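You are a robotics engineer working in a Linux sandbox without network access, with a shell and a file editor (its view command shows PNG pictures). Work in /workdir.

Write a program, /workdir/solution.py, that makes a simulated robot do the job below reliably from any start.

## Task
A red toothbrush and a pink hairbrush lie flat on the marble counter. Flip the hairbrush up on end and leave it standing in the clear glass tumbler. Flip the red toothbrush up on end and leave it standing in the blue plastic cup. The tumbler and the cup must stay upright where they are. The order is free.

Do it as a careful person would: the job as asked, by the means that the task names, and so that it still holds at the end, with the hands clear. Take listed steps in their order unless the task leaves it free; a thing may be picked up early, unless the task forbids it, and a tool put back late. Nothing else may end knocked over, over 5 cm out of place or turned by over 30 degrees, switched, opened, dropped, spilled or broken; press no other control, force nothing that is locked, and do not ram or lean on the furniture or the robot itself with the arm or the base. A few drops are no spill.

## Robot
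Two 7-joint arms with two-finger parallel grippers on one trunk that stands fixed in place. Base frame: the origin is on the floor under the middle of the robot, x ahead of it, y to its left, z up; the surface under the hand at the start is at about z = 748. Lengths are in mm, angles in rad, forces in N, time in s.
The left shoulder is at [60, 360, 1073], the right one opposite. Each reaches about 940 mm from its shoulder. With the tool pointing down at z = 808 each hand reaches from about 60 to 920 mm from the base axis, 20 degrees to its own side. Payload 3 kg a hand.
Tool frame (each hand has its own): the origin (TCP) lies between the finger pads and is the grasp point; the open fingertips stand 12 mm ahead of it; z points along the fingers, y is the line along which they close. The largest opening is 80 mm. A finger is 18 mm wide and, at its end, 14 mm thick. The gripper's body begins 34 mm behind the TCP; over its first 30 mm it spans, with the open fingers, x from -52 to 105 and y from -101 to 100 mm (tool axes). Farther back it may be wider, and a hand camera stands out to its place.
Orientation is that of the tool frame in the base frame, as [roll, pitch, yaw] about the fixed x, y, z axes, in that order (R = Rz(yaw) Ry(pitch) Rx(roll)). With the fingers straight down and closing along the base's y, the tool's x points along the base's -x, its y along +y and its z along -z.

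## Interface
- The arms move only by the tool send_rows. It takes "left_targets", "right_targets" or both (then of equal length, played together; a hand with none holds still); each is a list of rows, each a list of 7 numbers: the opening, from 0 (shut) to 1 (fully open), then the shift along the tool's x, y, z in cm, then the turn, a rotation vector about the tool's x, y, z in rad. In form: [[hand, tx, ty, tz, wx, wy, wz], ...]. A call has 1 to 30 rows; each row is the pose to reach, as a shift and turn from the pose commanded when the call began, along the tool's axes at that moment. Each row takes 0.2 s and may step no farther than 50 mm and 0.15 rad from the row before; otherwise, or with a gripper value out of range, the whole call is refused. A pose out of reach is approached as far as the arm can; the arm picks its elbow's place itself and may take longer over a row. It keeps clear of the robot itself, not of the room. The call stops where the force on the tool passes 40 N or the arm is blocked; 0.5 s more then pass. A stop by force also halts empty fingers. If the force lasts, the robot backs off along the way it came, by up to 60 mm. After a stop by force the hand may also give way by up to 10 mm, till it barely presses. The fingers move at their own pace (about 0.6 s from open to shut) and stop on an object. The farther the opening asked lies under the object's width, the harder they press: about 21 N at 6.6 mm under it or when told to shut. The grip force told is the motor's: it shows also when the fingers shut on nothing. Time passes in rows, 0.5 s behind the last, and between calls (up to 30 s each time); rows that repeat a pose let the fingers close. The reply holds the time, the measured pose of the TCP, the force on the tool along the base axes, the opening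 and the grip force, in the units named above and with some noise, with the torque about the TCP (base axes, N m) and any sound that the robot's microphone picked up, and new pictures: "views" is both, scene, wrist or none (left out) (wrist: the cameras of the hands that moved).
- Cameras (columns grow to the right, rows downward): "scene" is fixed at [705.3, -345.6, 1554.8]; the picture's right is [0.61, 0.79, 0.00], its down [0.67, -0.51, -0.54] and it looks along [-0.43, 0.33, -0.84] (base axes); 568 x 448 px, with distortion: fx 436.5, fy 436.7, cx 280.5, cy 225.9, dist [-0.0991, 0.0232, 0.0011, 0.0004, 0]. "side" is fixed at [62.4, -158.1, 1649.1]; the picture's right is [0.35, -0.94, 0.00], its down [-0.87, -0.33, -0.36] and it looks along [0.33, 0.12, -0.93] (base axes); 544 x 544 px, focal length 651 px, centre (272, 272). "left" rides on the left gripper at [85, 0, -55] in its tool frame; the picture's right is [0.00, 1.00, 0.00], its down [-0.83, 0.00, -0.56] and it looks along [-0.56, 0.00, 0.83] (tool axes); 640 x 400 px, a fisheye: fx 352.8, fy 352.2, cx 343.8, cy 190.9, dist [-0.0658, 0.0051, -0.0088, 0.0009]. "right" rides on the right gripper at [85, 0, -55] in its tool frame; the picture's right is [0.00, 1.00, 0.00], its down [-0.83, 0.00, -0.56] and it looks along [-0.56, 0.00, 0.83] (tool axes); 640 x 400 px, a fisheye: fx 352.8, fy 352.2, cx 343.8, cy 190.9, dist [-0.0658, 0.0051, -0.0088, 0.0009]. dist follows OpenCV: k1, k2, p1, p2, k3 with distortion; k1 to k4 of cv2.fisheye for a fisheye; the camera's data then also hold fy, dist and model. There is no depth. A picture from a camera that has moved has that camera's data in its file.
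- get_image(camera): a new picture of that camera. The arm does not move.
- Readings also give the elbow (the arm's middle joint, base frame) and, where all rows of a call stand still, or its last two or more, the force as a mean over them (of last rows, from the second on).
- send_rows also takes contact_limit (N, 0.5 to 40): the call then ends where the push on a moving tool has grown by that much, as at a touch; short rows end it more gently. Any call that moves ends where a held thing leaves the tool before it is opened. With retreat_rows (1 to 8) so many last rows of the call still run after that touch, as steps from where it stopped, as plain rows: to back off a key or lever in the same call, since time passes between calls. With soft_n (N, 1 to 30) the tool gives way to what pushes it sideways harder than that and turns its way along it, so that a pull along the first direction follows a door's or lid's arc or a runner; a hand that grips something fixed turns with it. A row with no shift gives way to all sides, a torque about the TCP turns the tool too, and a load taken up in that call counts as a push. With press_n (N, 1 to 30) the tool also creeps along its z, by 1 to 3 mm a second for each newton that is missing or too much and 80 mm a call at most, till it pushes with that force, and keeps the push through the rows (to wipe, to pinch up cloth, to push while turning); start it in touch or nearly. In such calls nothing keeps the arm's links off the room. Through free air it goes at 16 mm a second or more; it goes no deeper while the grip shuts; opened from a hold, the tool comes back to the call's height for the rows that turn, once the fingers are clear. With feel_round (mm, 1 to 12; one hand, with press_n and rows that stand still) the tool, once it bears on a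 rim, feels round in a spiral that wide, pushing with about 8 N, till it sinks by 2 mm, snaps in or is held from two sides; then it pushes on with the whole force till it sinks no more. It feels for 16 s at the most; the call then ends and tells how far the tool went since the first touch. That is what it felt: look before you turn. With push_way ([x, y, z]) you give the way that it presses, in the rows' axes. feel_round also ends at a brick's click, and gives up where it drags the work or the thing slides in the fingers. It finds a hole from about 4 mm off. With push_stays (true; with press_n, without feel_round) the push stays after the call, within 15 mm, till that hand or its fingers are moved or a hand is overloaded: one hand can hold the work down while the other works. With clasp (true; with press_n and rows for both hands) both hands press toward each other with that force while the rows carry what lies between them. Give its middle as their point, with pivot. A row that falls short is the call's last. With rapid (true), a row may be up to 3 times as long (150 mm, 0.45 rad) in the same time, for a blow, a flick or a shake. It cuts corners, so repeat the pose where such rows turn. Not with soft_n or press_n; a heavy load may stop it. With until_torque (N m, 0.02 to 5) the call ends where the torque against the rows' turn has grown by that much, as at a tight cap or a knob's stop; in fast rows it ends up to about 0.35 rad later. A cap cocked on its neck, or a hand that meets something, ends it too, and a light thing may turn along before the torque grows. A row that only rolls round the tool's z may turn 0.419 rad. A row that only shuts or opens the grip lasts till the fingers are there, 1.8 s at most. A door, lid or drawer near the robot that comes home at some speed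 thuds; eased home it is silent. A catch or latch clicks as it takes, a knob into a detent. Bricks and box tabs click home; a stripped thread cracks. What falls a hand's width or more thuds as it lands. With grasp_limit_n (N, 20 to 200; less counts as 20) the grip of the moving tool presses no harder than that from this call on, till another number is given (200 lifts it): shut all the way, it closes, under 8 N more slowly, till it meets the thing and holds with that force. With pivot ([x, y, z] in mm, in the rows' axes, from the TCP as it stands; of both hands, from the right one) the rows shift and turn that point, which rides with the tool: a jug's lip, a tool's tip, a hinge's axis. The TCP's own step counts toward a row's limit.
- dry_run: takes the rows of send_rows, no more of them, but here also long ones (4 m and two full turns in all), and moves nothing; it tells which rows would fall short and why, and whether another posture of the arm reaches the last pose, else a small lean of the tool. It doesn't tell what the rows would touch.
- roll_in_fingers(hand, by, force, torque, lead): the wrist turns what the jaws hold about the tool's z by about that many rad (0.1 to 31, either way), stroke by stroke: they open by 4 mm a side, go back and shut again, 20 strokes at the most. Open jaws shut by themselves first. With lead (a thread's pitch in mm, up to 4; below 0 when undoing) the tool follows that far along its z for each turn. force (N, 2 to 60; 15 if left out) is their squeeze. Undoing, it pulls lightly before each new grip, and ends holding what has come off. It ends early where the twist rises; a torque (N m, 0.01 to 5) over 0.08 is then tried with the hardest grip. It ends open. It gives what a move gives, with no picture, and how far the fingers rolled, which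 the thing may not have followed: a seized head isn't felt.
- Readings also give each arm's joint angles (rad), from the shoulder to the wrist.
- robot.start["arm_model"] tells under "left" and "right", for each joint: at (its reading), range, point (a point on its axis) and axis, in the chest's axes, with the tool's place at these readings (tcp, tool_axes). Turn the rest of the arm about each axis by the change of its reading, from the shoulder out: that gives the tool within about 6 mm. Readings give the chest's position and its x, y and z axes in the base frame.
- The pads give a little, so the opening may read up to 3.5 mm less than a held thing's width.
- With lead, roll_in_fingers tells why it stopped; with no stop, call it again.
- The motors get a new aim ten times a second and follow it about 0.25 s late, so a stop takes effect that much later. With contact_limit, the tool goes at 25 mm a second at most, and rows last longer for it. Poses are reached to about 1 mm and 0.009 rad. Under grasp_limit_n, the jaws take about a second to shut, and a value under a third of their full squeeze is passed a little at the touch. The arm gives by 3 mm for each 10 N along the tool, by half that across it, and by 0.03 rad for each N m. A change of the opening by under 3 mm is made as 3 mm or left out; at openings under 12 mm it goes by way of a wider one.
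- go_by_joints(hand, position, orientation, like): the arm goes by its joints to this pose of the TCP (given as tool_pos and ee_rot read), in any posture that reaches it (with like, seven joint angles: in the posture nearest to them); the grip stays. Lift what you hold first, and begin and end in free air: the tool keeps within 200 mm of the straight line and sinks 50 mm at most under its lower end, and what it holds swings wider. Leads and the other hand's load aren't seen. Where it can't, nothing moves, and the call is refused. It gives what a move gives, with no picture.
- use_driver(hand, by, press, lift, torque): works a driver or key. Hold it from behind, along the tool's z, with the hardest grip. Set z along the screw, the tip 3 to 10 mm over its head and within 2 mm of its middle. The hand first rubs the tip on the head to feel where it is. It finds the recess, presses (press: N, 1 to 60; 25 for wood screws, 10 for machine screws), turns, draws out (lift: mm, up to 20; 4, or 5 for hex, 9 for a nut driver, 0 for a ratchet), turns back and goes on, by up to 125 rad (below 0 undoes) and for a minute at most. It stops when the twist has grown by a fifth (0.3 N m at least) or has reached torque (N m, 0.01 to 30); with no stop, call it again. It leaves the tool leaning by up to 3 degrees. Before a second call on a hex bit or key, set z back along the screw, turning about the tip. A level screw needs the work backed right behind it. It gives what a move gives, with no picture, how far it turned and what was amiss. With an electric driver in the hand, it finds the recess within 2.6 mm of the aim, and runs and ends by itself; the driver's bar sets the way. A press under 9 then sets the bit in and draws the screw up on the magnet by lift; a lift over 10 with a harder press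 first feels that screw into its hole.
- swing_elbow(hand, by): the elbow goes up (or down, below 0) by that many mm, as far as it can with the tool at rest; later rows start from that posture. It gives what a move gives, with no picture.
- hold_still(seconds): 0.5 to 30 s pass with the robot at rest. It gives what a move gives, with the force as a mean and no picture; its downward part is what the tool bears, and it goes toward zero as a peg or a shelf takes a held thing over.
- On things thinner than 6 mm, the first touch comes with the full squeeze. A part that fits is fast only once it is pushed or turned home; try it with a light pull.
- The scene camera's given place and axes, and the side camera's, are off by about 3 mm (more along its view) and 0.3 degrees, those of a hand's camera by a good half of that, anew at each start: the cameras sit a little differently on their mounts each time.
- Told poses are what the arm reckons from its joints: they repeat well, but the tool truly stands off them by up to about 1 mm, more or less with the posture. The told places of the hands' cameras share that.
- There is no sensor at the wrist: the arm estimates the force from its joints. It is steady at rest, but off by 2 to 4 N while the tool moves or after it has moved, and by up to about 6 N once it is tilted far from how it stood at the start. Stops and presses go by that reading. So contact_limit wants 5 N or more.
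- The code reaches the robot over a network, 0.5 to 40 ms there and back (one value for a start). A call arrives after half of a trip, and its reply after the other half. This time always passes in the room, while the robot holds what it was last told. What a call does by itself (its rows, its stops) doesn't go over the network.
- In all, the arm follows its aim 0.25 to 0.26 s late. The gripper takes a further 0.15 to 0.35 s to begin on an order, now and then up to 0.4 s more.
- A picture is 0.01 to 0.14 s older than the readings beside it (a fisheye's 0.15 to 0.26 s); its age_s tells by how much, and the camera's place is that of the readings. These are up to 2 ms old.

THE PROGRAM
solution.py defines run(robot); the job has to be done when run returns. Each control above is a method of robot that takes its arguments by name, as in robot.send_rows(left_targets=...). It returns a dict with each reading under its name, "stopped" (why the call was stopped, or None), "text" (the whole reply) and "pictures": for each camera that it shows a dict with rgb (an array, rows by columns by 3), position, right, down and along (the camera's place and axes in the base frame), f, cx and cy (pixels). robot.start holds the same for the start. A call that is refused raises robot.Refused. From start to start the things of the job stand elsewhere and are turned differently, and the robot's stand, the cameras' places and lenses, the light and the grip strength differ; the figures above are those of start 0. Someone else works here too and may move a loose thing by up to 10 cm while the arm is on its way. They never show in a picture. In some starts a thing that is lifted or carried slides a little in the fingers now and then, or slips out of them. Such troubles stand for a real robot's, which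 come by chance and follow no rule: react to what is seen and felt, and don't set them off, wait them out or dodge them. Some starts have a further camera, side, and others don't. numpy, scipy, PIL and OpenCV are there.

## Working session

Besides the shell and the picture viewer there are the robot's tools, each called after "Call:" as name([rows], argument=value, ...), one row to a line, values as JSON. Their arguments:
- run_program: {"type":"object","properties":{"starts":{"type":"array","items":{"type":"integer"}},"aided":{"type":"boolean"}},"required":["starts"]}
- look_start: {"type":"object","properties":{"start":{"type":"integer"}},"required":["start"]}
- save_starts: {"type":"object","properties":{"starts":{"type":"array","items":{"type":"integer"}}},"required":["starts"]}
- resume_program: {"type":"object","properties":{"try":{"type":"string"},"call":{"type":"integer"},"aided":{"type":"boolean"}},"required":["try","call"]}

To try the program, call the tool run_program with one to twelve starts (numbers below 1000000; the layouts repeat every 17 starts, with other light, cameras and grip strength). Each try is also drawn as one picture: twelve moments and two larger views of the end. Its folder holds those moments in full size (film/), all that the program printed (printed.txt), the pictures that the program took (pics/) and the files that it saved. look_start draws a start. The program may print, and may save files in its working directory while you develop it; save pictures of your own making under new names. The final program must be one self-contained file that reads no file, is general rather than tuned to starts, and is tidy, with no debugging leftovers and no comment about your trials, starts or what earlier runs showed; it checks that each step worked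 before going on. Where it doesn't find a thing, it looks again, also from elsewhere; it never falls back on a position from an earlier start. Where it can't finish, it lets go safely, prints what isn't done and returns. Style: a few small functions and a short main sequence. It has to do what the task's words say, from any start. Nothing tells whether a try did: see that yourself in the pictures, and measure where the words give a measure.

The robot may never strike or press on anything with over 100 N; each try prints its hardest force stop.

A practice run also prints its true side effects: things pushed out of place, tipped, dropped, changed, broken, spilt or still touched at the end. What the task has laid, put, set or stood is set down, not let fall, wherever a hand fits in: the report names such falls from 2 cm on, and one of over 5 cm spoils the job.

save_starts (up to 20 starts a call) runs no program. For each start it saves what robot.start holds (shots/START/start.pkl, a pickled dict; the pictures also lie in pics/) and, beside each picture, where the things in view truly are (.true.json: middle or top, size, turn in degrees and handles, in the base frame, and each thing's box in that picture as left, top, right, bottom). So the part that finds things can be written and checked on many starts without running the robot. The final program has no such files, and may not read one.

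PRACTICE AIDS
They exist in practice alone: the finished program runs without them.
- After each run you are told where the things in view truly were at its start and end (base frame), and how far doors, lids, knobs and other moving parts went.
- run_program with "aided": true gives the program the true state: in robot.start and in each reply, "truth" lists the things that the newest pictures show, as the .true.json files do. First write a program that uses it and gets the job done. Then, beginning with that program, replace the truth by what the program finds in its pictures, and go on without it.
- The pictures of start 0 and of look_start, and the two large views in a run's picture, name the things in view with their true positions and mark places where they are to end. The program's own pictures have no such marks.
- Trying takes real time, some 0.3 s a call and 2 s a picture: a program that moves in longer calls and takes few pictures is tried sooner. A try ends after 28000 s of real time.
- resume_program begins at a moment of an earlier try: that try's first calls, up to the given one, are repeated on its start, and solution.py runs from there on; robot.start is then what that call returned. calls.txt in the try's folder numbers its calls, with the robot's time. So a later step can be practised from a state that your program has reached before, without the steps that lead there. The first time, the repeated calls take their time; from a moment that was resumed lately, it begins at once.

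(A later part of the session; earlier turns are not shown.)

```bash
cd /workdir && cat parts/c_sight.py
```

```text
# ---------------------------------------------------------------- seeing

GOOD_MATCH = {TUMBLER: 0.4, BEAKER: 0.7, TOOTHBRUSH: 0.6, HAIRBRUSH: 0.65}


def ramp(value, low, high):
    return np.clip((value - low) / (high - low), 0, 1)


def colour_maps(rgb):
    """How much each pixel looks like each colour of the things, judged against the beige counter."""
    logs = np.log(cv2.GaussianBlur(rgb.astype(np.float32), (0, 0), 0.8) + 5)
    red, blue, light = logs[..., 0] - logs[..., 1], logs[..., 2] - logs[..., 1], logs[..., 1]
    beige = (np.abs(red - 0.13) < 0.15) & (np.abs(blue + 0.33) < 0.17) & (light > 3.4)
    red, blue, light = (part - (np.median(part[beige]) if beige.any() else usual)
                        for part, usual in ((red, 0.13), (blue, -0.33), (light, 4.4)))
    groove = cv2.morphologyEx(light, cv2.MORPH_BLACKHAT, np.ones((7, 7)))
    line = ramp(groove, 0.07, 0.22) * ramp(light + groove, -1.1, -0.7)
    least = np.minimum.reduce
    maps = {"red": least([ramp(red, 0.12, 0.42), ramp(red - blue, -0.05, 0.2)]),
            "pink": least([ramp(red, 0.07, 0.25), ramp(blue, 0.05, 0.23), ramp(red - blue, 0.4, 0.2)]),
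            "blue": least([ramp(blue - red, 0.25, 0.55), ramp(red + blue, 0.08, 0.2), ramp(light, -0.1, -0.4)]),
            "white": least([ramp(blue, 0.03, 0.13), ramp(blue, 0.45, 0.33), ramp(red, 0.12, 0.04)]),
            "black": least([ramp(light, -0.6, -1.1), ramp(blue, 0.0, 0.1), ramp(blue, 0.5, 0.4)]),
            "cloth": least([ramp(blue - red, 0.6, 0.9), ramp(red + blue, 0.2, 0.1), ramp(light, -1.0, -0.6)]),
            "line": cv2.GaussianBlur(cv2.dilate(line, np.ones((3, 3))), (0, 0), 1)}
    return {name: share.astype(np.float32) for name, share in maps.items()}


class View:
    """One picture, with the parts of the robot that may hide things in it."""

    def __init__(self, picture, screens):
        self.picture, self.screens, self.origin = picture, screens, picture["position"]
        self.axes = np.array([picture[axis] for axis in ("right", "down", "along")])
        self.colours = colour_maps(picture["rgb"])

    def pixels(self, points):
        """Columns and rows of the points, and which of them lie in the picture."""
        picture = self.picture
        x, y, z = np.moveaxis(((points - self.origin) @ self.axes.T).astype(np.float32), -1, 0)
        k = [float(value) for value in picture.get("dist", np.zeros(5))]
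        if picture.get("model") == "fisheye":
            off_axis = np.hypot(x, y) + 1e-6
            angle = np.arctan2(off_axis, z)
            square = angle * angle
            scale = angle / off_axis * (1 + square * (k[0] + square * (k[1] + square * (k[2] + square * k[3]))))
            u, v, ahead = x * scale, y * scale, angle < 1.1
        else:
            x, y = x / np.maximum(z, 1), y / np.maximum(z, 1)
            square = np.minimum(x * x + y * y, 2)
            scale = 1 + square * (k[0] + square * (k[1] + square * k[4])) + 2 * (k[2] * y + k[3] * x)
            u, v, ahead = x * scale + k[3] * square, y * scale + k[2] * square, square < 1.2
        u, v = u * picture["f"] + picture["cx"], v * picture.get("fy", picture["f"]) + picture["cy"]
        rows, columns, _ = picture["rgb"].shape
        return u, v, ahead & (u > 1) & (v > 1) & (u < columns - 2) & (v < rows - 2)

    def sample(self, colours, points):
        """The share of each colour at the points (n, m, 3)."""
        u, v, _ = self.pixels(points)
        return np.array([cv2.remap(self.colours[colour], u.astype(np.float32), v.astype(np.float32),
                                   cv2.INTER_LINEAR, borderMode=cv2.BORDER_REPLICATE) for colour in colours])

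    def shows(self, points, screens=NOTHING, reach=np.inf):
        """Which of the points (m, 3) are in the picture and not hidden."""
        reach = np.minimum(reach, np.linalg.norm(points - self.origin, axis=1))
        return self.pixels(points)[2] & (first_hit(self.origin, points, np.vstack([self.screens, screens])) > reach)

    def weight(self, points):
        """Views count most from 300 mm: nearer, the shapes are too crude; farther, the camera's place is."""
        square = ((points - self.origin) ** 2).sum(-1) / 300 ** 2
        return np.minimum(square, 1) / (1 + square)


def first_hit(origin, points, balls):
    """How far from the origin the ray through each point first meets one of the spheres."""
    centres = (balls[:, :3] - origin).astype(np.float32)
    along = unit(points - origin).astype(np.float32) @ centres.T
    chord = along ** 2 - ((centres ** 2).sum(1) - balls[:, 3] ** 2).astype(np.float32)
    depth = along - np.sqrt(np.maximum(chord, 0))
    return np.where((chord > 0) & (depth > 0), depth, np.inf).min(1, initial=np.inf)


def pattern(thing, pose, origin, count=700):
    """What a thing looks like from a point.

    Returns probe points on and around it in its own frame, how far off its surface is met on the way to
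    each, and for each of its colours a weight that is positive where it should show and negative elsewhere.
    """
    skin = np.vstack(list(thing.skin.values()))
    random = np.random.default_rng(0)
    balls = random.choice(skin, count)
    origin = carried(np.linalg.inv(pose), origin[None])[0]
    aside = unit(np.cross(balls[:, :3] - origin, random.normal(size=(count, 3))))
    probes = balls[:, :3] + aside * random.uniform(0, balls[:, 3:] + 11)
    depths = np.array([first_hit(origin, probes, part) for part in thing.skin.values()])
    inside = np.isfinite(depths) & (depths == depths.min(0))
    outside = ~inside & (np.isinf(depths.min(0)) | (np.arange(len(depths)) == 0)[:, None])
    weights = inside / (inside.sum(1, keepdims=True) + 5) - outside / (outside.sum(1, keepdims=True) + 5)
    return probes, depths.min(0), weights * np.array([1.0, 0.6])[:len(weights), None]


class Likeness:
    """Rates how well poses near a given one agree with the views; 1 is a perfect match."""

    def __init__(self, views, thing, pose, screens):
        self.colours, self.parts, self.seen, total = list(thing.skin), [], 0.0, 1e-6
        for view in views:
            probes, depths, weights = pattern(thing, pose, view.origin)
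            points = carried(pose, probes)
            shown = view.shows(points, screens, depths)
            share = np.maximum(weights[:, shown], 0).sum() / np.maximum(weights, 0).sum()
            if share > 0.1:
                weights = weights[:, shown] * view.weight(points.mean(0))
                self.parts.append((view, probes[shown], weights))
                self.seen, total = max(self.seen, share), total + np.maximum(weights, 0).sum()
        self.total = total

    def __call__(self, poses):
        return sum((np.einsum("cnm,cm->n", view.sample(self.colours, carried(poses, probes)), weights)
                    for view, probes, weights in self.parts), np.zeros(len(poses))) / self.total


@dataclass
class Sighting:
    pose: np.ndarray
    match: float        # agreement with the pictures, up to 1
    evidence: float     # grows with the match and with how much is seen from how near
    sure: bool


def likeliest(sightings):
    return max(sightings, key=lambda sighting: sighting.evidence)


def fit(views, thing, pose, spread, screens, pivot):
    """Refine a pose, by shifts and turns of about the given spread in the axes of the pivot."""
    random, local = np.random.default_rng(0), np.linalg.inv(pivot) @ pose
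    mean, scatter = np.zeros(6), np.eye(6)
    for turn in range(15):
        if turn % 5 == 0:
            likeness = Likeness(views, thing, pose, screens)
            if not likeness.parts:
                break
        steps = random.multivariate_normal(mean, scatter, 60) * (np.array(spread) > 0)
        steps[0] = mean
        poses = pivot @ motion(*np.hsplit(steps * spread, 2)) @ local
        best = steps[np.argsort(0.004 * (steps ** 2).sum(1) - likeness(poses))[:10]]
        scatter = 0.35 * scatter + 0.065 * (best - mean).T @ (best - mean)
        mean = best.mean(0)
        pose = pivot @ motion(*np.hsplit(mean * spread, 2)) @ local
    match = likeness(pose[None])[0]
    evidence = (match - 0.25) * likeness.total
    return Sighting(pose, match, evidence, match > 0.3 and evidence > 0.04 and likeness.seen > 0.3)


GRID = 3.0
PLAN_VIEW = np.stack(np.meshgrid(np.arange(150, 1050, GRID), np.arange(-720, 800, GRID), 0, indexing="ij"), -1)[:, :, 0]


def plan_maps(views, colours, height):
    """The colours on a level plane over the counter, as all views together show them."""
    points = PLAN_VIEW + (COUNTER + height) * UP
    coarse = points[2::5, 2::5]
    sums, total = 0, 0.02
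    for view in views:
        shown = view.shows(coarse.reshape(-1, 3)).reshape(coarse.shape[:2]) * view.weight(coarse)
        weight = cv2.resize(cv2.erode(shown, np.ones((2, 2))), points.shape[1::-1])
        sums, total = sums + weight * view.sample(colours, points), total + weight
    return (sums / total).astype(np.float32)


def resting_guesses(views, thing, bed, count):
    """The likeliest poses of a thing that rests in a given way, from a search of the whole counter."""
    is_brush = thing in BRUSHES
    probes, _, weights = pattern(thing, bed, 3000 * UP, 3000)
    maps = plan_maps(views, list(thing.skin), ends(thing, bed)[:, 2].mean() + (3 if is_brush else thing.height))
    turns = motion(turn=np.outer(np.arange(0, 2 * np.pi, np.pi / 24) if is_brush else [0], UP)) @ bed
    scores = np.zeros((len(turns), *maps.shape[1:]), np.float32)
    for score, cells in zip(scores, np.rint(carried(turns, probes)[..., :2] / GRID).astype(int)):
        reach = np.abs(cells).max()
        for colour, weight in zip(maps, weights):
            kernel = np.zeros((2 * reach + 1,) * 2, np.float32)
            np.add.at(kernel, tuple((cells + reach).T), weight)
            score += cv2.filter2D(colour, -1, kernel, borderType=cv2.BORDER_CONSTANT)
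    best, guesses = scores.max(0), []
    for _ in range(count):
        cell = np.unravel_index(best.argmax(), best.shape)
        guesses.append(motion(PLAN_VIEW[cell] + COUNTER * UP) @ turns[scores[:, cell[0], cell[1]].argmax()])
        best[np.linalg.norm(PLAN_VIEW - PLAN_VIEW[cell], axis=-1) < 40] = -1
    return guesses


def standing_guesses(views, brush, cup_pose, screens, bed, count):
    """The likeliest poses of a brush that leans in its cup, on the side on which it lies in the bed."""
    poses = standing_pose(brush, cup_pose, np.arange(0, 2 * np.pi, np.pi / 10), np.radians(brush.repose),
                          brush.heel + 5, 2) @ rolled(np.arctan2(bed[2, 1], bed[2, 2]))
    scores = [Likeness(views, brush, pose, screens)(pose[None])[0] for pose in poses]
    return list(poses[np.argsort(scores)[-count:]])


def screens_of(places, thing):
    """Spheres that cover the other things that may hide this one."""
    solid = {BEAKER: BEAKER.skin["blue"], TOOTHBRUSH: TOOTHBRUSH.balls, HAIRBRUSH: HAIRBRUSH.balls}
    return np.vstack([NOTHING] + [placed(places[other], balls) for other, balls in solid.items()
                                  if other in places and other is not thing])


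def settle(views, thing, guess, screens):
    """Refine a guess in those ways in which the thing can move where it rests."""
    if thing in CUPS:
        return fit(views, thing, guess, (6, 6, 0, 0, 0, 0), screens, guess)
    if upright(guess):
        return fit(views, thing, guess, (4, 5, 5, 0.4, 0.08, 0.1), screens, guess @ motion((thing.length / 2, 0, 0)))
    return fit(views, thing, guess, (7, 6, 0, 0, 0, 0.08), screens, level_frame(guess, thing.length / 2))


def best_of(views, thing, guesses, screens):
    """The best sighting that the guesses lead to; a lying brush is also tried end for end."""
    best = likeliest(settle(views, thing, guess, screens) for guess in guesses)
    if thing in CUPS or upright(best.pose):
        return best
    middle = level_frame(best.pose, np.mean(thing.coloured))
    reverse = middle @ motion(turn=np.pi * UP) @ np.linalg.inv(middle) @ best.pose
    return likeliest([best, settle(views, thing, reverse, screens)])


def search(views, places, thing, screens, bed):
    """The best sighting anywhere of a thing that rests on a given side."""
    guesses = resting_guesses(views, thing, bed, 4)
    if thing in BRUSHES and thing.cup in places:
        guesses += standing_guesses(views, thing, places[thing.cup], screens, bed, 3)
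    return best_of(views, thing, guesses, screens)


def locate(views, places, thing):
    """The best sighting of a thing, sought first where it last was and then anywhere; a sure one is noted."""
    screens, sightings = screens_of(places, thing), []
    if thing in places:
        sightings.append(best_of(views, thing, [places[thing]], screens))
        shows = sightings[0].match > 0.43 * GOOD_MATCH[thing]
        if thing in CUPS and shows and apart(thing, sightings[0].pose, places[thing]) < 9:
            return replace(sightings[0], sure=True)
    for beds in (thing.beds[:1], thing.beds[1:]):
        if not any(sighting.sure and sighting.match > GOOD_MATCH[thing] for sighting in sightings):
            sightings += [search(views, places, thing, screens, bed) for bed in beds]
    best = likeliest(sightings)
    if best.sure:
        places[thing] = best.pose
    return best


def find_held(views, brush, tool, hold, screens):
    """A held brush's pose; it may have slid or swivelled between the finger pads."""
    sightings = []
    for swivel in (0, 0.25, -0.25, 0.5, -0.5, 0.8, -0.8):
        guess = tool @ motion(turn=(0, swivel, 0)) @ hold
        sightings.append(fit(views, brush, guess, (2, 0.7, 1.5, 0.06, 0.08, brush.play), screens, tool))
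        if sightings[0].match > 0.85 * GOOD_MATCH[brush]:
            break
    return likeliest(sightings)


def locate_cloth(views, places):
    """Note the cloth's near right corner, if the cloth shows."""
    mask = (plan_maps(views, ["cloth"], 2)[0] > 0.5).astype(np.uint8)
    count, _, boxes, _ = cv2.connectedComponentsWithStats(cv2.morphologyEx(mask, cv2.MORPH_OPEN, np.ones((5, 5))))
    if count > 1:
        column, row, _, _, area = max(boxes[1:], key=lambda box: box[4])
        if area * GRID ** 2 > 150 ** 2:
            places[CLOTH] = motion(PLAN_VIEW[row, column] + COUNTER * UP)
```

```bash
cd /workdir && cat parts/d_plan.py parts/e_job.py
```

```text
# ---------------------------------------------------------------- planning

HOVER = 120.0


@dataclass
class Plan:
    """One pick and the put that follows it."""
    brush: Brush
    hand: str
    grasp: np.ndarray       # tool pose on the lying brush
    hold: np.ndarray        # the brush's pose in the tool frame
    above: np.ndarray       # posture over the grasp
    goal: np.ndarray        # the brush's pose where it is let go
    cost: float
    sweep: np.ndarray       # postures that the arm passes
    carry: list = None      # route to the pose over the cup; none if the brush is only shifted

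    @property
    def toward(self):
        """The heading toward which the standing brush leans."""
        return np.arctan2(self.goal[1, 0], self.goal[0, 0])


def follow(arm, room, postures, poses, hand):
    """Lead the arm from each posture along its row of tool poses (n, k, 4, 4).

    Returns the postures (n, k, 7) and a cost, which is infinite where the way is not open.
    """
    track, cost, gap = [], np.zeros(len(postures)), np.full(len(postures), np.inf)
    for k in range(poses.shape[1]):
        live = np.isfinite(cost)
        postures = postures.copy()
        if live.any():
            postures[live], reached = arm.solve(poses[live, k], postures[live], 6 if k else 24)
            cost[np.flatnonzero(live)[~reached]] = np.inf
        live = np.isfinite(cost)
        if live.any():
            gap[live] = np.minimum(gap[live], room.arm_gap(arm, postures[live], hand))
            cost[gap < MIN_GAP] = np.inf
        track.append(postures)
    track = np.stack(track, 1)
    slack = np.minimum(track - arm.low, arm.high - track).min((1, 2))
    cost[np.abs(np.diff(track, axis=1)).max((1, 2), initial=0) > 0.7] = np.inf
    return track, cost + np.maximum(0, 35 - gap) / 10 + 6 * np.maximum(0, 0.4 - slack)


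def ways(arm, room, poses, hand, near, seeds=SEEDS):
    """For rows of tool poses, all open ways as (cost, row, postures), the best first."""
    rows = np.flatnonzero(room.gap(placed(poses, hand)).min(1) >= MIN_GAP)
    if not len(rows):
        return []
    seeds = np.vstack([near, seeds])
    rows, seeds = np.repeat(rows, len(seeds)), np.tile(seeds, (len(rows), 1))
    track, cost = follow(arm, room, seeds, poses[rows], hand)
    cost += 0.25 * np.linalg.norm(track[:, 0] - near, axis=1)
    return [(cost[i], rows[i], track[i]) for i in np.argsort(cost) if np.isfinite(cost[i])]


def passed(route):
    """Closely spaced postures along a route."""
    return np.vstack([np.linspace(a, b, int(np.abs(b - a).max() / 0.07) + 2) for a, b in zip(route, route[1:])])


def find_route(arm, room, start, end, hand, tries=0):
    """Postures that lead from start to end by straight joint moves, or None.

    The plain detours come first, then so many by way of scattered postures.
    """
    both = np.array([start, end])
    at_ends = room.arm_gap(arm, both, hand).min() - 2
    detours = [[]]
    for height in (70, 170):
        first, last = arm.solve(raised(arm.tool_poses(both), height), both, 12)[0]
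        detours += [[last], [first], [first, last]]
    random = np.random.default_rng(0)
    scattered = random.dirichlet((1, 1, 1), tries) @ (start, end, PARKED) + random.normal(0, 0.35, (tries, 7))
    for via in [PARKED, *np.clip(scattered, arm.low + 0.1, arm.high - 0.1)]:
        detours += [[via], [first, via], [via, last], [first, via, last]]
    for needed in (25.0, 8.0) if tries else (25.0,):
        for detour in detours:
            if room.arm_gap(arm, passed([start, *detour, end]), hand).min() >= min(needed, at_ends):
                return [*detour, end]
    return None


def thinned(balls, cell=45.0):
    """Fewer spheres in place of many that overlap."""
    balls = balls[np.argsort(-balls[:, 3])]
    return balls[np.unique(np.floor(balls[:, :3] / cell), axis=0, return_index=True)[1]]


def plan_look(arm, room, start, targets, screens=NOTHING, side=UP):
    """A posture from which the hand's camera has a free view of the targets, best from that side, or None."""
    turn, rise, distance, roll = np.transpose(list(product(
        np.arange(0, 2 * np.pi, np.pi / 6), np.radians((28, 45, 65)), (330, 450, 600), (1, -1))))
    out = np.cos(rise)[:, None] * heading(turn) + np.outer(np.sin(rise), UP)
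    cameras = frame(targets.mean(0) + distance[:, None] * out, roll[:, None] * heading(turn + np.pi / 2), -out)
    hidden = np.array([np.mean(first_hit(origin, targets, screens) < np.linalg.norm(targets - origin, axis=1))
                       for origin in cameras[:, :3, 3]])
    flaws = 6 * hidden + 2.5 * (1 - np.abs(out @ side)) + distance / 200
    tools, hand = cameras @ np.linalg.inv(CAMERA), hand_balls(FULL_OPENING)
    found = sorted(ways(arm, room, tools[:, None], hand, PARKED, SEEDS[::5]), key=lambda way: way[0] + flaws[way[1]])
    postures = [track[0] for _, row, track in found if hidden[row] < 0.6]
    return next((posture for posture in postures[:10] if find_route(arm, room, start, posture, hand)), None)


def grasp_pose(brush, lying, station, tilt, side):
    """The tool across a lying brush, leaning toward its head; side 1 has the camera on that side."""
    along, _, _, tips = level_frame(lying, station)[:3].T
    tilt = np.radians(tilt) - np.arcsin(lying[2, 0])
    z = -np.sin(tilt) * along - np.cos(tilt) * UP
    tips[2] = max(COUNTER + brush.tip_gap + 9 * abs(np.sin(tilt)), tips[2] - 6)
    return frame(tips - 12 * z, side * (np.cos(tilt) * along - np.sin(tilt) * UP), z)


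def grasp_ways(arm, room, brush, lying, stations):
    """Open ways to and down onto the brush as (cost, grasp pose, postures), one a grasp, the best first."""
    choices = list(product(enumerate(stations), enumerate(brush.tilts), (1, -1)))
    grasps = np.array([grasp_pose(brush, lying, station, tilt, side) for (_, station), (_, tilt), side in choices])
    descents = np.stack([raised(grasps, height) for height in (HOVER, HOVER / 2, HOVER / 4, 0)], 1)
    best, hand = {}, hand_balls(brush.opening)
    for cost, row, track in ways(arm, room, descents, hand, PARKED):
        (i, _), (j, _), side = choices[row]
        repeats = sum(np.abs((tried - grasps[row])[:3] * (100, 100, 100, 1)).max() < 12 for tried in arm.tried)
        best.setdefault(row, (cost + 0.4 * (i + j) + 0.8 * (side < 0) + 3 * repeats, grasps[row], track))
    return (way for way in sorted(best.values(), key=lambda way: way[0])
            if find_route(arm, room, PARKED, way[2][0], hand, tries=10))


def entry_poses(brush, cup_pose, toward, hold):
    """The brush's poses on its way from over the cup to where it is let go, leaning away from the hand."""
    lean, depth = np.radians(brush.lean), brush.cup.height - brush.cup.floor
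    return np.stack([standing_pose(brush, cup_pose, toward, lean * share, heel, height) for share, heel, height in (
        (0.3, 0.0, depth + 35), (0.4, 0.3 * brush.heel, depth / 2), (0.7, 0.8 * brush.heel, brush.spare + 8),
        (1.0, brush.heel, brush.spare))], -3) @ rolled(np.arctan2(-hold[2, 1], -hold[2, 2]))


def exit_poses(tool):
    back = tool @ motion((0, 0, -55))
    return np.stack([back, raised(back @ motion((0, 0, -25)), 90)], -3)


def plan_entry(arm, places, brush, hold, start, others):
    """The best way to stand a held brush in its cup: (cost, goal, carry route, postures), or None."""
    room, around = Room(places, [brush], others), Room(places, [brush, brush.cup])
    hand = hand_balls(brush.opening)
    loaded = np.vstack([hand, placed(hold, brush.balls)])
    entries = entry_poses(brush, places[brush.cup], np.arange(0, 2 * np.pi, np.pi / 10), hold)
    spare = around.gap(placed(entries, brush.balls)).min(1)
    entries, spare = entries[spare > 15], spare[spare > 15]
    tools = entries @ np.linalg.inv(hold)
    found = ways(arm, room, np.concatenate([tools, exit_poses(tools[:, -1])], 1), hand, start) if len(tools) else []
    found = sorted(((cost + max(0, 90 - spare[row]) / 25, row, track) for cost, row, track in found),
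                   key=lambda way: way[0])
    best = None
    for cost, row, track in found[:8]:
        route = None if best and best[0] < cost + 0.5 else find_route(arm, room, start, track[0], loaded)
        if route:
            postures = passed([start, *route])
            middles = ends(brush, arm.tool_poses(postures) @ hold).mean(1)
            cost += 0.5 * len(route) + 0.02 * len(postures) + 0.25 * ramp(inland(places, middles), 50, -20).sum()
            if best is None or cost < best[0]:
                best = cost, entries[row, -1], route, np.vstack([postures, track])
    return best


def plan_standing(rig, places, brush, tries=4):
    """The best plan, with either arm, to take a lying brush straight to its cup, or None."""
    plans, lying = [], places[brush]
    for hand, arm in rig.arms.items():
        others, count = rig.body(OTHER[hand], ALOFT, pad=ARM_GAP), 0
        for cost, grasp, track in grasp_ways(arm, Room(places, [brush], others), brush, lying, brush.stations(lying)):
            if count >= tries or any(plan.cost < cost + 1 for plan in plans):
                break
            hold = np.linalg.inv(grasp) @ squared(lying)
            entry = plan_entry(arm, places, brush, hold, track[0], others)
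            count += 1 if entry else 0.4
            if entry:
                more, goal, route, sweep = entry
                sweep = np.vstack([track, sweep])
                plans.append(Plan(brush, hand, grasp, hold, track[0], goal, cost + more, sweep, route))
    return min(plans, key=lambda plan: plan.cost, default=None)


def free_spots(places, brush):
    """Nearby poses on the bare counter to which a lying brush can be moved without touching anything."""
    lying, room = places[brush], Room(places, [brush])
    middle = motion(ends(brush, lying).mean(0))
    reach = (-130, -80, -40, 0, 40, 80, 130)
    steps = np.array([step for step in product(reach, reach, (0, -0.5, 0.5, -1.0, 1.0)) if any(step)])
    poses = middle @ motion(steps * (1, 1, 0), np.outer(steps[:, 2], UP)) @ np.linalg.inv(middle) @ lying
    spots = carried(poses, brush.balls[:, :3])
    off_cloth = (spots - places.get(CLOTH, lying)[:3, 3])[..., :2] * (-1, 1) - (15, CLOTH_SIZE + 15)
    bare = ((inland(places, spots) > 20) & (off_cloth.max(-1) > 0)).all(1)
    gaps = np.array([room.gap(placed(raised(blend(lying, poses, share), 10), brush.balls))
                     for share in np.linspace(0, 1, 5)])
    return poses[bare & (gaps[1:].min(0) > np.minimum(10, gaps[0] - 1))]


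def handy_spots(rig, places, brush):
    """The free spots where an arm can take the brush, the handiest and nearest first."""
    poses, room = free_spots(places, brush), Room(places, [brush])
    effort, station = np.full(len(poses), np.inf), brush.stations(places[brush])[0]
    for arm, side in product(rig.arms.values(), (1, -1) if len(poses) else ()):
        grasps = np.array([grasp_pose(brush, pose, station, brush.tilts[0], side) for pose in poses])
        descents = np.stack([raised(grasps, HOVER), grasps], 1)
        for cost, row, _ in ways(arm, room, descents, hand_balls(brush.opening), PARKED, SEEDS[6:12]):
            effort[row] = min(effort[row], cost + (side < 0) + apart(brush, poses[row], places[brush]) / 80)
    return poses[np.argsort(effort)[:np.isfinite(effort).sum()]]


def shift_poses(grasp, target):
    """The tool's poses from a grasp, low over the counter, to setting the brush down and rising."""
    return np.stack([raised(blend(grasp, target, share), height) for share, height in (
        (0, 12), (0.33, 12), (0.67, 12), (1, 12), (1, 0), (1, HOVER / 3), (1, HOVER))], -3)


def plan_shift(rig, places, brush):
    """A plan to lay a brush a little aside, where it can be taken to its cup, or None."""
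    lying, hand_shape, options = places[brush], hand_balls(brush.opening), []
    for hand, arm in rig.arms.items():
        room = Room(places, [brush], rig.body(OTHER[hand], ALOFT, pad=ARM_GAP))
        found = grasp_ways(arm, room, brush, lying, brush.handles + brush.stations(lying))
        options += [(*way, hand, room) for way in islice(found, 6)]
    options.sort(key=lambda option: option[0])
    for goal in handy_spots(rig, places, brush)[:40] if options else ():
        for cost, grasp, track, hand, room in options:
            hold = np.linalg.inv(grasp) @ squared(lying)
            poses = shift_poses(grasp, squared(goal) @ np.linalg.inv(hold))
            onward, more = follow(rig.arms[hand], room, track[-1:], poses[None], hand_shape)
            if np.isfinite(more[0]):
                if plan_standing(rig, {**places, brush: goal}, brush, tries=1):
                    return Plan(brush, hand, grasp, hold, track[0], goal, cost + more[0], np.vstack([track, onward[0]]))
                break
    return None


# ---------------------------------------------------------------- the job

ROUNDS = 24
FIXED_CAMERAS = ("scene", "side")
LOOKOUTS = [(400, -200), (400, 200), (650, -350), (650, 100), (450, 550), (250, 0)]


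def look(rig, cameras):
    """New views from those of the cameras that there are."""
    screens = np.vstack([MAST] + [rig.body(hand) for hand in OTHER])
    return [View(rig.robot.get_image(camera=camera)["pictures"][camera], screens)
            for camera in cameras if camera in rig.robot.start["pictures"]]


def travel(rig, places, hand, posture, without=(), load=NOTHING):
    """Bring an arm to a posture, clear of the things and of the other arm."""
    room = Room(places, without, rig.body(OTHER[hand], pad=ARM_GAP - 5))
    shape = np.vstack([hand_balls(rig.width(hand)), load])
    route = find_route(rig.arms[hand], room, rig.posture(hand), posture, shape, tries=40)
    if route is None:
        raise Setback(f"no free way was found for the {hand} arm")
    rig.swing(hand, route)


def park(rig, places):
    """Raise both arms to their own sides, where their cameras overlook the counter."""
    for hand in ("left", "right", "left"):
        try:
            travel(rig, places, hand, PARKED)
        except Setback:
            travel(rig, places, OTHER[hand], ALOFT)
            travel(rig, places, hand, PARKED)
    for hand in OTHER:
        if rig.opening[hand] < FULL_OPENING:
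            rig.grip(hand, FULL_OPENING)


def peer(rig, places, spot):
    """A view of a spot on the counter from the nearer hand, if it can get one."""
    hand = "left" if spot[1] > 0 else "right"
    room = Room(places, extra=rig.body(OTHER[hand], pad=ARM_GAP))
    posture = plan_look(rig.arms[hand], room, PARKED, np.array([[*spot[:2], COUNTER + 50]]))
    if posture is None:
        return []
    travel(rig, places, hand, posture)
    views = look(rig, (hand,))
    park(rig, places)
    return views


def survey(rig, places):
    """Find all things anew, with closer looks at doubtful ones and then all over; returns those not found."""
    park(rig, places)
    views = look(rig, (*OTHER, *FIXED_CAMERAS))
    if CLOTH not in places:
        locate_cloth(views, places)
    sightings = {thing: locate(views, places, thing) for thing in CUPS + BRUSHES}
    missing = [thing for thing, sighting in sightings.items() if not sighting.sure]
    for spot in [ends(thing, sightings[thing].pose).mean(0) for thing in missing] + LOOKOUTS:
        if missing:
            views += peer(rig, places, spot)
            missing = [thing for thing in missing if not locate(views, places, thing).sure]
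    return missing


def post_watcher(rig, places, plan):
    """Set the idle arm's camera where it will see the brush go into its cup."""
    hand, brush = OTHER[plan.hand], plan.brush
    hover = entry_poses(brush, places[brush.cup], plan.toward, plan.hold)[0]
    targets = np.vstack([carried(hover, np.outer(np.linspace(0, 180, 6), (1, 0, 0))),
                         carried(places[brush.cup], ring(brush.cup.rim, brush.cup.height, 35)[:, :3])])
    room = Room(places, extra=thinned(rig.body(plan.hand, plan.sweep, pad=ARM_GAP + 10)))
    screens = np.vstack([rig.body(plan.hand, plan.carry[-1]), screens_of(places, brush.cup)])
    posture = plan_look(rig.arms[hand], room, ALOFT, targets, screens, heading(plan.toward + np.pi / 2))
    if posture is not None:
        travel(rig, places, hand, posture)


def aim(rig, places, plan, least):
    """Look from the hand, or in glare from elsewhere, and correct a grasp that is off by at least so much."""
    brush = plan.brush
    for cameras in ((plan.hand,), (OTHER[plan.hand], *FIXED_CAMERAS)):
        sighting = settle(look(rig, cameras), brush, places[brush], screens_of(places, brush))
        if sighting.match > 0.2:
            break
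    error = apart(brush, sighting.pose, places[brush])
    if sighting.match < 0.2 or error > 20:
        raise Setback(f"the {brush.name} no longer lies where it did")
    if sighting.match > GOOD_MATCH[brush] and error > least:
        places[brush], plan.grasp = sighting.pose, squared(sighting.pose) @ np.linalg.inv(plan.hold)


def descend(rig, plan, height):
    """Go gently to a height over the grasp; a touch at the very end is eased off."""
    goal = raised(plan.grasp, height)
    if not rig.slide(plan.hand, goal, step=8, contact_limit=10):
        if np.linalg.norm(step_between(rig.pose(plan.hand), goal)[0]) > 4:
            raise Setback(f"the way down to the {plan.brush.name} was blocked")
        rig.slide(plan.hand, raised(rig.pose(plan.hand), 1))


def pick(rig, places, plan):
    """Come down on the brush, looking at it twice on the way, and grip it."""
    hand, brush = plan.hand, plan.brush
    for least in (0, 11):
        aim(rig, places, plan, least)
        descend(rig, plan, brush.clearance)
    descend(rig, plan, 0)
    rig.grip(hand, 0)
    width = 2 * np.abs(plan.hold[1, 1:3]) @ brush.half_size(np.linalg.inv(plan.hold)[0, 3])
    if not rig.holds(hand) or abs(rig.width(hand) - width) > 4 + 0.1 * width:
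        rig.grip(hand, brush.opening)
        raise Setback(f"the fingers missed the {brush.name}")


def carry(rig, plan, pose, **options):
    """Move the held brush straight to a tool pose; tell how far short its handle's end stopped."""
    rig.slide(plan.hand, pose, **options)
    if not rig.holds(plan.hand):
        raise Setback(f"the {plan.brush.name} slipped out of the fingers")
    return np.linalg.norm(step_between(rig.pose(plan.hand) @ plan.hold, pose @ plan.hold)[0])


def watch(rig, places, plan, least):
    """Look where the cup stands, and correct the hold where the brush has slid by at least so much."""
    brush, tool = plan.brush, rig.pose(plan.hand)
    near, around = look(rig, (plan.hand,)), look(rig, (OTHER[plan.hand], *FIXED_CAMERAS))
    places[brush] = tool @ plan.hold
    if not locate(around, places, brush.cup).sure:
        raise Setback(f"the {brush.cup.name} could not be made out")
    held = find_held(near + around, brush, tool, plan.hold, screens_of(places, brush))
    if not held.sure:
        raise Setback(f"the {brush.name} could not be made out in the fingers")
    if apart(brush, held.pose, places[brush]) > least:
        places[brush], plan.hold = held.pose, np.linalg.inv(tool) @ held.pose


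def insert(rig, places, plan):
    """Lower the held brush into its cup, looking twice on the way; tell whether it reached the bottom."""
    hand, brush = plan.hand, plan.brush
    shape = hand_balls(brush.opening) - (0, 0, 0, MIN_GAP - 1)
    for stage, least in ((0, 0), (2, 20)):
        watch(rig, places, plan, least)
        poses = entry_poses(brush, places[brush.cup], plan.toward, plan.hold)
        tools = poses @ np.linalg.inv(plan.hold)
        room = Room(places, [brush], rig.body(OTHER[hand]))
        _, cost = follow(rig.arms[hand], room, rig.posture(hand)[None], tools[None, stage:], shape)
        if np.isinf(cost[0]) or apart(brush, places[brush], poses[stage // 2]) > 30:
            return False
        if any(carry(rig, plan, tool, contact_limit=8) > 10 for tool in tools[stage:stage + 2]):
            return False
    places[brush] = rig.pose(hand) @ plan.hold
    return True


def lift_clear(rig, plan):
    """Raise the held brush till its lower end is higher than the cups."""
    tool = rig.pose(plan.hand)
    lowest = ends(plan.brush, tool @ plan.hold)[:, 2].min()
    carry(rig, plan, raised(tool, max(COUNTER + BEAKER.height + 25 - lowest, 0)))


def stand(rig, places, plan):
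    """Turn the held brush up on end and set it into its cup."""
    hand, brush = plan.hand, plan.brush
    carry(rig, plan, raised(plan.grasp, HOVER))
    for _ in range(4):
        rig.swing(hand, plan.carry)
        if insert(rig, places, plan):
            return
        lift_clear(rig, plan)
        others = rig.body(OTHER[hand], pad=ARM_GAP - 10)
        entry = plan_entry(rig.arms[hand], places, brush, plan.hold, rig.posture(hand), others)
        if entry is None:
            break
        _, plan.goal, plan.carry, _ = entry
    raise Setback(f"the {brush.name} did not go into the {brush.cup.name}")


def shift(rig, places, plan):
    """Lay the held brush down a little aside."""
    poses = shift_poses(plan.grasp, squared(plan.goal) @ np.linalg.inv(plan.hold))
    for pose in poses[[0, 3]]:
        carry(rig, plan, pose)
    carry(rig, plan, poses[4], contact_limit=10, step=6)
    places[plan.brush] = plan.goal


def lay_back(rig, places, plan):
    """Lay the held brush down where it was taken from, or failing that under the hand."""
    try:
        lift_clear(rig, plan)
        travel(rig, places, plan.hand, plan.above, [plan.brush], placed(plan.hold, plan.brush.balls))
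        target = plan.grasp
    except Setback:
        target = raised(rig.pose(plan.hand), plan.grasp[2, 3] - rig.pose(plan.hand)[2, 3])
    if rig.holds(plan.hand):
        rig.slide(plan.hand, target, contact_limit=10)


def let_go(rig, places, plan):
    """Open the fingers and draw the hand away."""
    hand, brush = plan.hand, plan.brush
    rig.grip(hand, brush.opening)
    tool, room = rig.pose(hand), Room(places, [brush], rig.body(OTHER[hand]))
    for poses in (exit_poses(tool), raised(tool, 100)[None], raised(tool, 50)[None]):
        _, cost = follow(rig.arms[hand], room, rig.posture(hand)[None], poses[None], hand_balls(brush.opening))
        if np.isfinite(cost[0]):
            for pose in poses:
                rig.slide(hand, pose)
            return


def carry_out(rig, places, plan):
    """Pick a brush and put it; whatever happens, end with the hand empty."""
    rig.arms[plan.hand].tried.append(plan.grasp)
    rig.grip(plan.hand, plan.brush.opening)
    travel(rig, places, OTHER[plan.hand], ALOFT)
    travel(rig, places, plan.hand, plan.above)
    if plan.carry:
        post_watcher(rig, places, plan)
    try:
        pick(rig, places, plan)
        (stand if plan.carry else shift)(rig, places, plan)
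    except Setback as setback:
        print(f"Setback: {setback}.")
        if rig.holds(plan.hand):
            lay_back(rig, places, plan)
    let_go(rig, places, plan)
    locate(look(rig, OTHER), places, plan.brush)


def next_plan(rig, places, missing):
    """A plan for a brush that still lies on the counter, or None."""
    lying = [brush for brush in BRUSHES
             if brush not in missing and brush.cup not in missing and not upright(places[brush])]
    for planner, brush in product((plan_standing, plan_shift), lying):
        plan = planner(rig, places, brush)
        if plan:
            return plan
    return None


def run(robot):
    rig, places, undone = Rig(robot), {}, BRUSHES
    for remaining in range(ROUNDS, -1, -1):
        try:
            missing = survey(rig, places)
            undone = [b for b in BRUSHES if b in missing or b.cup in missing or not stands(places, b)]
            plan = next_plan(rig, places, missing) if remaining else None
            if plan is None:
                break
            carry_out(rig, places, plan)
        except Setback as setback:
            print(f"Setback: {setback}.")
    for brush in BRUSHES:
        print(f"Not done: the {brush.name} was not seen standing in the {brush.cup.name}." if brush in undone
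              else f"Done: the {brush.name} stands in the {brush.cup.name}.")
```

```bash
cd /workdir && ls runs | tail -40; grep -h -o "stopped[^|]*" runs/02[0-6]*/trace.txt 2>/dev/null | sed 's/[0-9.]\+/N/g' | sort | uniq -c | sort -rn | head -20; cat dev/tail.py
```

```text
020_start38
020_start39
020_start40
020_start41
020_start42
020_start43
020_start44
020_start45
021_start46
021_start47
021_start48
021_start49
021_start50
021_start51
021_start54
021_start55
021_start57
021_start58
021_start61
021_start65
022_start57
023_start1
023_start3
023_start61
023_start8
024_start1
025_start61
026_start100
026_start101
026_start102
026_start103
026_start104
026_start105
026_start106
026_start107
026_start108
026_start109
026_start110
026_start111
027_start106
     10 stopped send_rows stopped in row N (right hand): the held thing left the tool; the commanded pose is now the measured one
     10 stopped send_rows stopped in row N (left hand): the held thing left the tool; the commanded pose is now the measured one
     10 stopped send_rows stopped in row N (left hand): the force on the tool changed by as much as was asked; the commanded pose now li
      5 stopped send_rows stopped in row N (right hand): the force on the tool changed by as much as was asked; the commanded pose now l
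      3 stopped send_rows stopped in row N (left hand): the force on the tool changed by as much as was asked; the commanded pose now lies on the row's line, as far along as the tool got
      2 stopped: stopped (right hand): the held thing left the tool; the commanded pose is now the measured oneN
      2 stopped: stopped (left hand): the held thing left the tool; the commanded pose is now the measured oneN
      2 stopped go_by_joints stopped (right hand): the held thing left the tool; the commanded pose is now the measured one
      2 stopped go_by_joints stopped (left hand): the held thing left the tool; the commanded pose is now the measured one
      1 stopped: stopped (right hand): the arm was blocked (forearm on something outside); the commanded pose is now the measured oneN
      1 stopped send_rows stopped in row N (right hand): the force on the tool passed its limit at N N (the readings are from after the
      1 stopped send_rows stopped in row N (right hand): the force on the tool changed by as much as was asked; the commanded pose now lies on the row's line, as far along as the tool got
      1 stopped go_by_joints stopped (right hand): the arm was blocked (forearm on something outside); the commanded pose is now the measur


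# ---- dev logging
import pickle, builtins, time as _time, traceback
np.set_printoptions(precision=2,suppress=True,linewidth=200)
ARM_MODEL={'left': {'at': [-0.4393, -0.45204, 1.10636, 2.29581, 0.44977, 1.102, 0.40684], 'range': [[-2.86234, 2.86234], [-1.72788, 1.72788], [-2.86234, 2.86234], [0.10472, 3.03687], [-2.86234, 2.86234], [-0.57596, 3.12414], [-3.64774, 2.07694]], 'point': [[60.0, 360.0, 0.0], [60.0, 360.0, 0.0], [-64.9, 301.3, 284.3], [-3.5, 248.7, 300.4], [327.6, 66.3, 193.8], [327.6, 66.3, 193.8], [408.7, 31.4, 87.0]], 'axis': [[0.0, 0.0, -1.0], [-0.4252, 0.9051, 0.0], [0.3953, 0.1857, -0.8996], [0.5375, 0.7474, 0.3905], [-0.8197, 0.3543, 0.4501], [0.3979, 0.9174, 0.0025], [-0.0029, -0.0015, 1.0]], 'slides': [False, False, False, False, False, False, False], 'tcp': [409.0, 31.6, -13.0], 'tool_axes': [[-1.0, 0.0025, -0.0029], [0.0025, 1.0, 0.0015], [0.0029, 0.0015, -1.0]]}, 'right': {'at': [0.01937, -0.54926, 0.0747, 2.85518, 0.05253, 0.83514, 0.04782], 'range': [[-2.86234, 2.86234], [-1.72788, 1.72788], [-2.86234, 2.86234], [0.10472, 3.03687], [-2.86234, 2.86234], [-0.57596, 3.12414], [-3.64774, 2.07694]], 'point': [[60.0, -360.0, 0.0], [60.0, -360.0, 0.0], [-104.9, -363.2, 269.5], [-34.9, -355.7, 312.5], [304.5, -335.1, 115.8], [304.5, -335.1, 115.8], [392.3, -330.9, 8.8]], 'axis': [[0.0, 0.0, 1.0], [-0.0193, 0.9998, 0.0], [-0.5219, -0.0101, 0.8529], [-0.0829, 0.9958, -0.039], [0.7405, 0.0354, -0.6712], [-0.0478, 0.9989, -0.0001], [-0.0002, -0.0001, -1.0]], 'slides': [False, False, False, False, False, False, False], 'tcp': [392.3, -330.9, -91.2], 'tool_axes': [[-1.0, 0.0, 0.0002], [0.0, 1.0, -0.0001], [-0.0002, -0.0001, -1.0]]}}
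LOG=[]; GJ=[]; _tr=open('trace.txt','w'); G={}
def tr(*a): builtins.print('%6.1f'%G['rig'].now['clock'] if 'rig' in G else '',*a,file=_tr,flush=True)
def print(*a): tr(*a); builtins.print(*a)
class Proxy:
    def __init__(s,r):
        s.r=r; s.start=dict(r.start); s.Refused=r.Refused
        if r.start['clock']>0:
            builtins.print('resumed; keys',list(r.start)[-6:]); s.start['pictures']={'left':0,'right':0,'scene':0}
            try: r.get_image(camera='side'); s.start['pictures']['side']=0
            except Exception: pass
            if 'arm_model' not in s.start: s.start['arm_model']=ARM_MODEL
    def get_image(s,camera):
        r=s.r.get_image(camera=camera); G.setdefault('truth',{}).update(true_places(r.get('truth',[])))
        LOG.append(dict(tag=G.get('tag'),cam=camera,pic=r['pictures'][camera],truth=r.get('truth'),now={k:v for k,v in G['rig'].now.items() if k not in('pictures','truth','text')},places={getattr(k,'name',k):v for k,v in G.get('places',{}).items()}))
        return r
    def __getattr__(s,n):
        def call(**k):
            before=G['rig'].now
            try: r=getattr(s.r,n)(**k)
            except s.Refused as e: tr('   refused',n,str(e)[:150]); raise
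            if r['stopped']: tr('   stopped',n,r['stopped'][:110])
            if 'like' in k:
                dq=np.abs(np.array(before[k['hand']+'_joint angles'])-k['like']).max(); GJ.append((dq,r['clock']-before['clock'],r['text'][:160]))
            if 'like' in k and np.abs(np.array(r[k['hand']+'_joint angles'])-k['like']).max()>0.12: tr('   posture off',np.array(r[k['hand']+'_joint angles'])-k['like'])
            return r
        return call
_Rig=Rig
class Rig(_Rig):
    def __init__(s,r): super().__init__(r); G['rig']=s
def _wrap(name):
    f=globals()[name]
    def g(*a,**k):
        G['tag']=name; t=_time.process_time()
        if len(a)>1 and isinstance(a[1],dict): G['places']=a[1]
        r=f(*a,**k)
        if name=='next_plan' and r:
            H=np.linalg.inv(r.hold); tr('PLAN',r.brush.name,r.hand,'stand' if r.carry else 'shift','cost %.1f d %.0f tilt %.0f side %d toward %.0f cpu %.1f'%(r.cost,H[0,3],np.degrees(np.arcsin(-H[0,2])),np.sign(H[0,0]),np.degrees(r.toward),_time.process_time()-t))
        elif name=='post_watcher': h=OTHER[a[2].hand]; tr(' watcher at',((a[0].pose(h)@CAMERA)[:3,3]-a[1][a[2].brush.cup][:3,3]).round(),'cpu %.1f'%(_time.process_time()-t))
        elif name in('pick','insert','lay_back','shift'): tr(' '+name,r,'w',a[0].width(a[2].hand))
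        elif name=='survey': tr('SURVEY missing',[x.name for x in r],'cpu %.1f'%(_time.process_time()-t))
        return r
    globals()[name]=g
for _n in('survey','next_plan','post_watcher','pick','insert','shift','lay_back','let_go'): _wrap(_n)
def _err(t,p):
    q=G.get('truth',{}).get(t)
    if q is None: return ''
    return 'err %s'%((p[:2,3]-q[:2,3]) if t in CUPS else (ends(t,p)-ends(t,q)).ravel()).round()
_settle=settle
def settle(*a):
    r=_settle(*a); G['S'].append(r)
    if G['tag']=='pick': tr('   aim m%.2f d%.0f'%(r.match,apart(a[1],a[2],r.pose)),_err(a[1],r.pose))
    return r
_locate=locate
def locate(views,places,t):
    G['S']=[]; old=places.get(t); r=_locate(views,places,t); b=max(G['S'],key=lambda s:s.evidence)
    tr('  ',G['tag'],t.name[:5],'OK' if r.sure else 'NO','n%d m%.2f e%.2f'%(len(G['S']),b.match,b.evidence),b.pose[:3,3].round(),(b.pose[:3,0],'roll %.0f'%np.degrees(np.arctan2(*b.pose[2,1:3]))) if t in BRUSHES else '','d%.0f'%apart(t,old,b.pose) if old is not None else '',_err(t,b.pose))
    return r
_held=find_held
def find_held(views,t,tool,hold,screens):
    b=_held(views,t,tool,hold,screens); s,w=step_between(hold,np.linalg.inv(tool)@b.pose)
    tr('   held m%.2f e%.2f'%(b.match,b.evidence),'butt',s.round(1),'deg',np.degrees(w).round(1),_err(t,b.pose))
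    LOG[-1].update(hold=hold,held=b.pose)
    return b
_run=run
def run(robot):
    try: _run(Proxy(robot))
    except Exception: tr(traceback.format_exc()); raise
    finally: pickle.dump(LOG,open('log.pkl','wb')); pickle.dump(GJ,open('gj.pkl','wb'))
```

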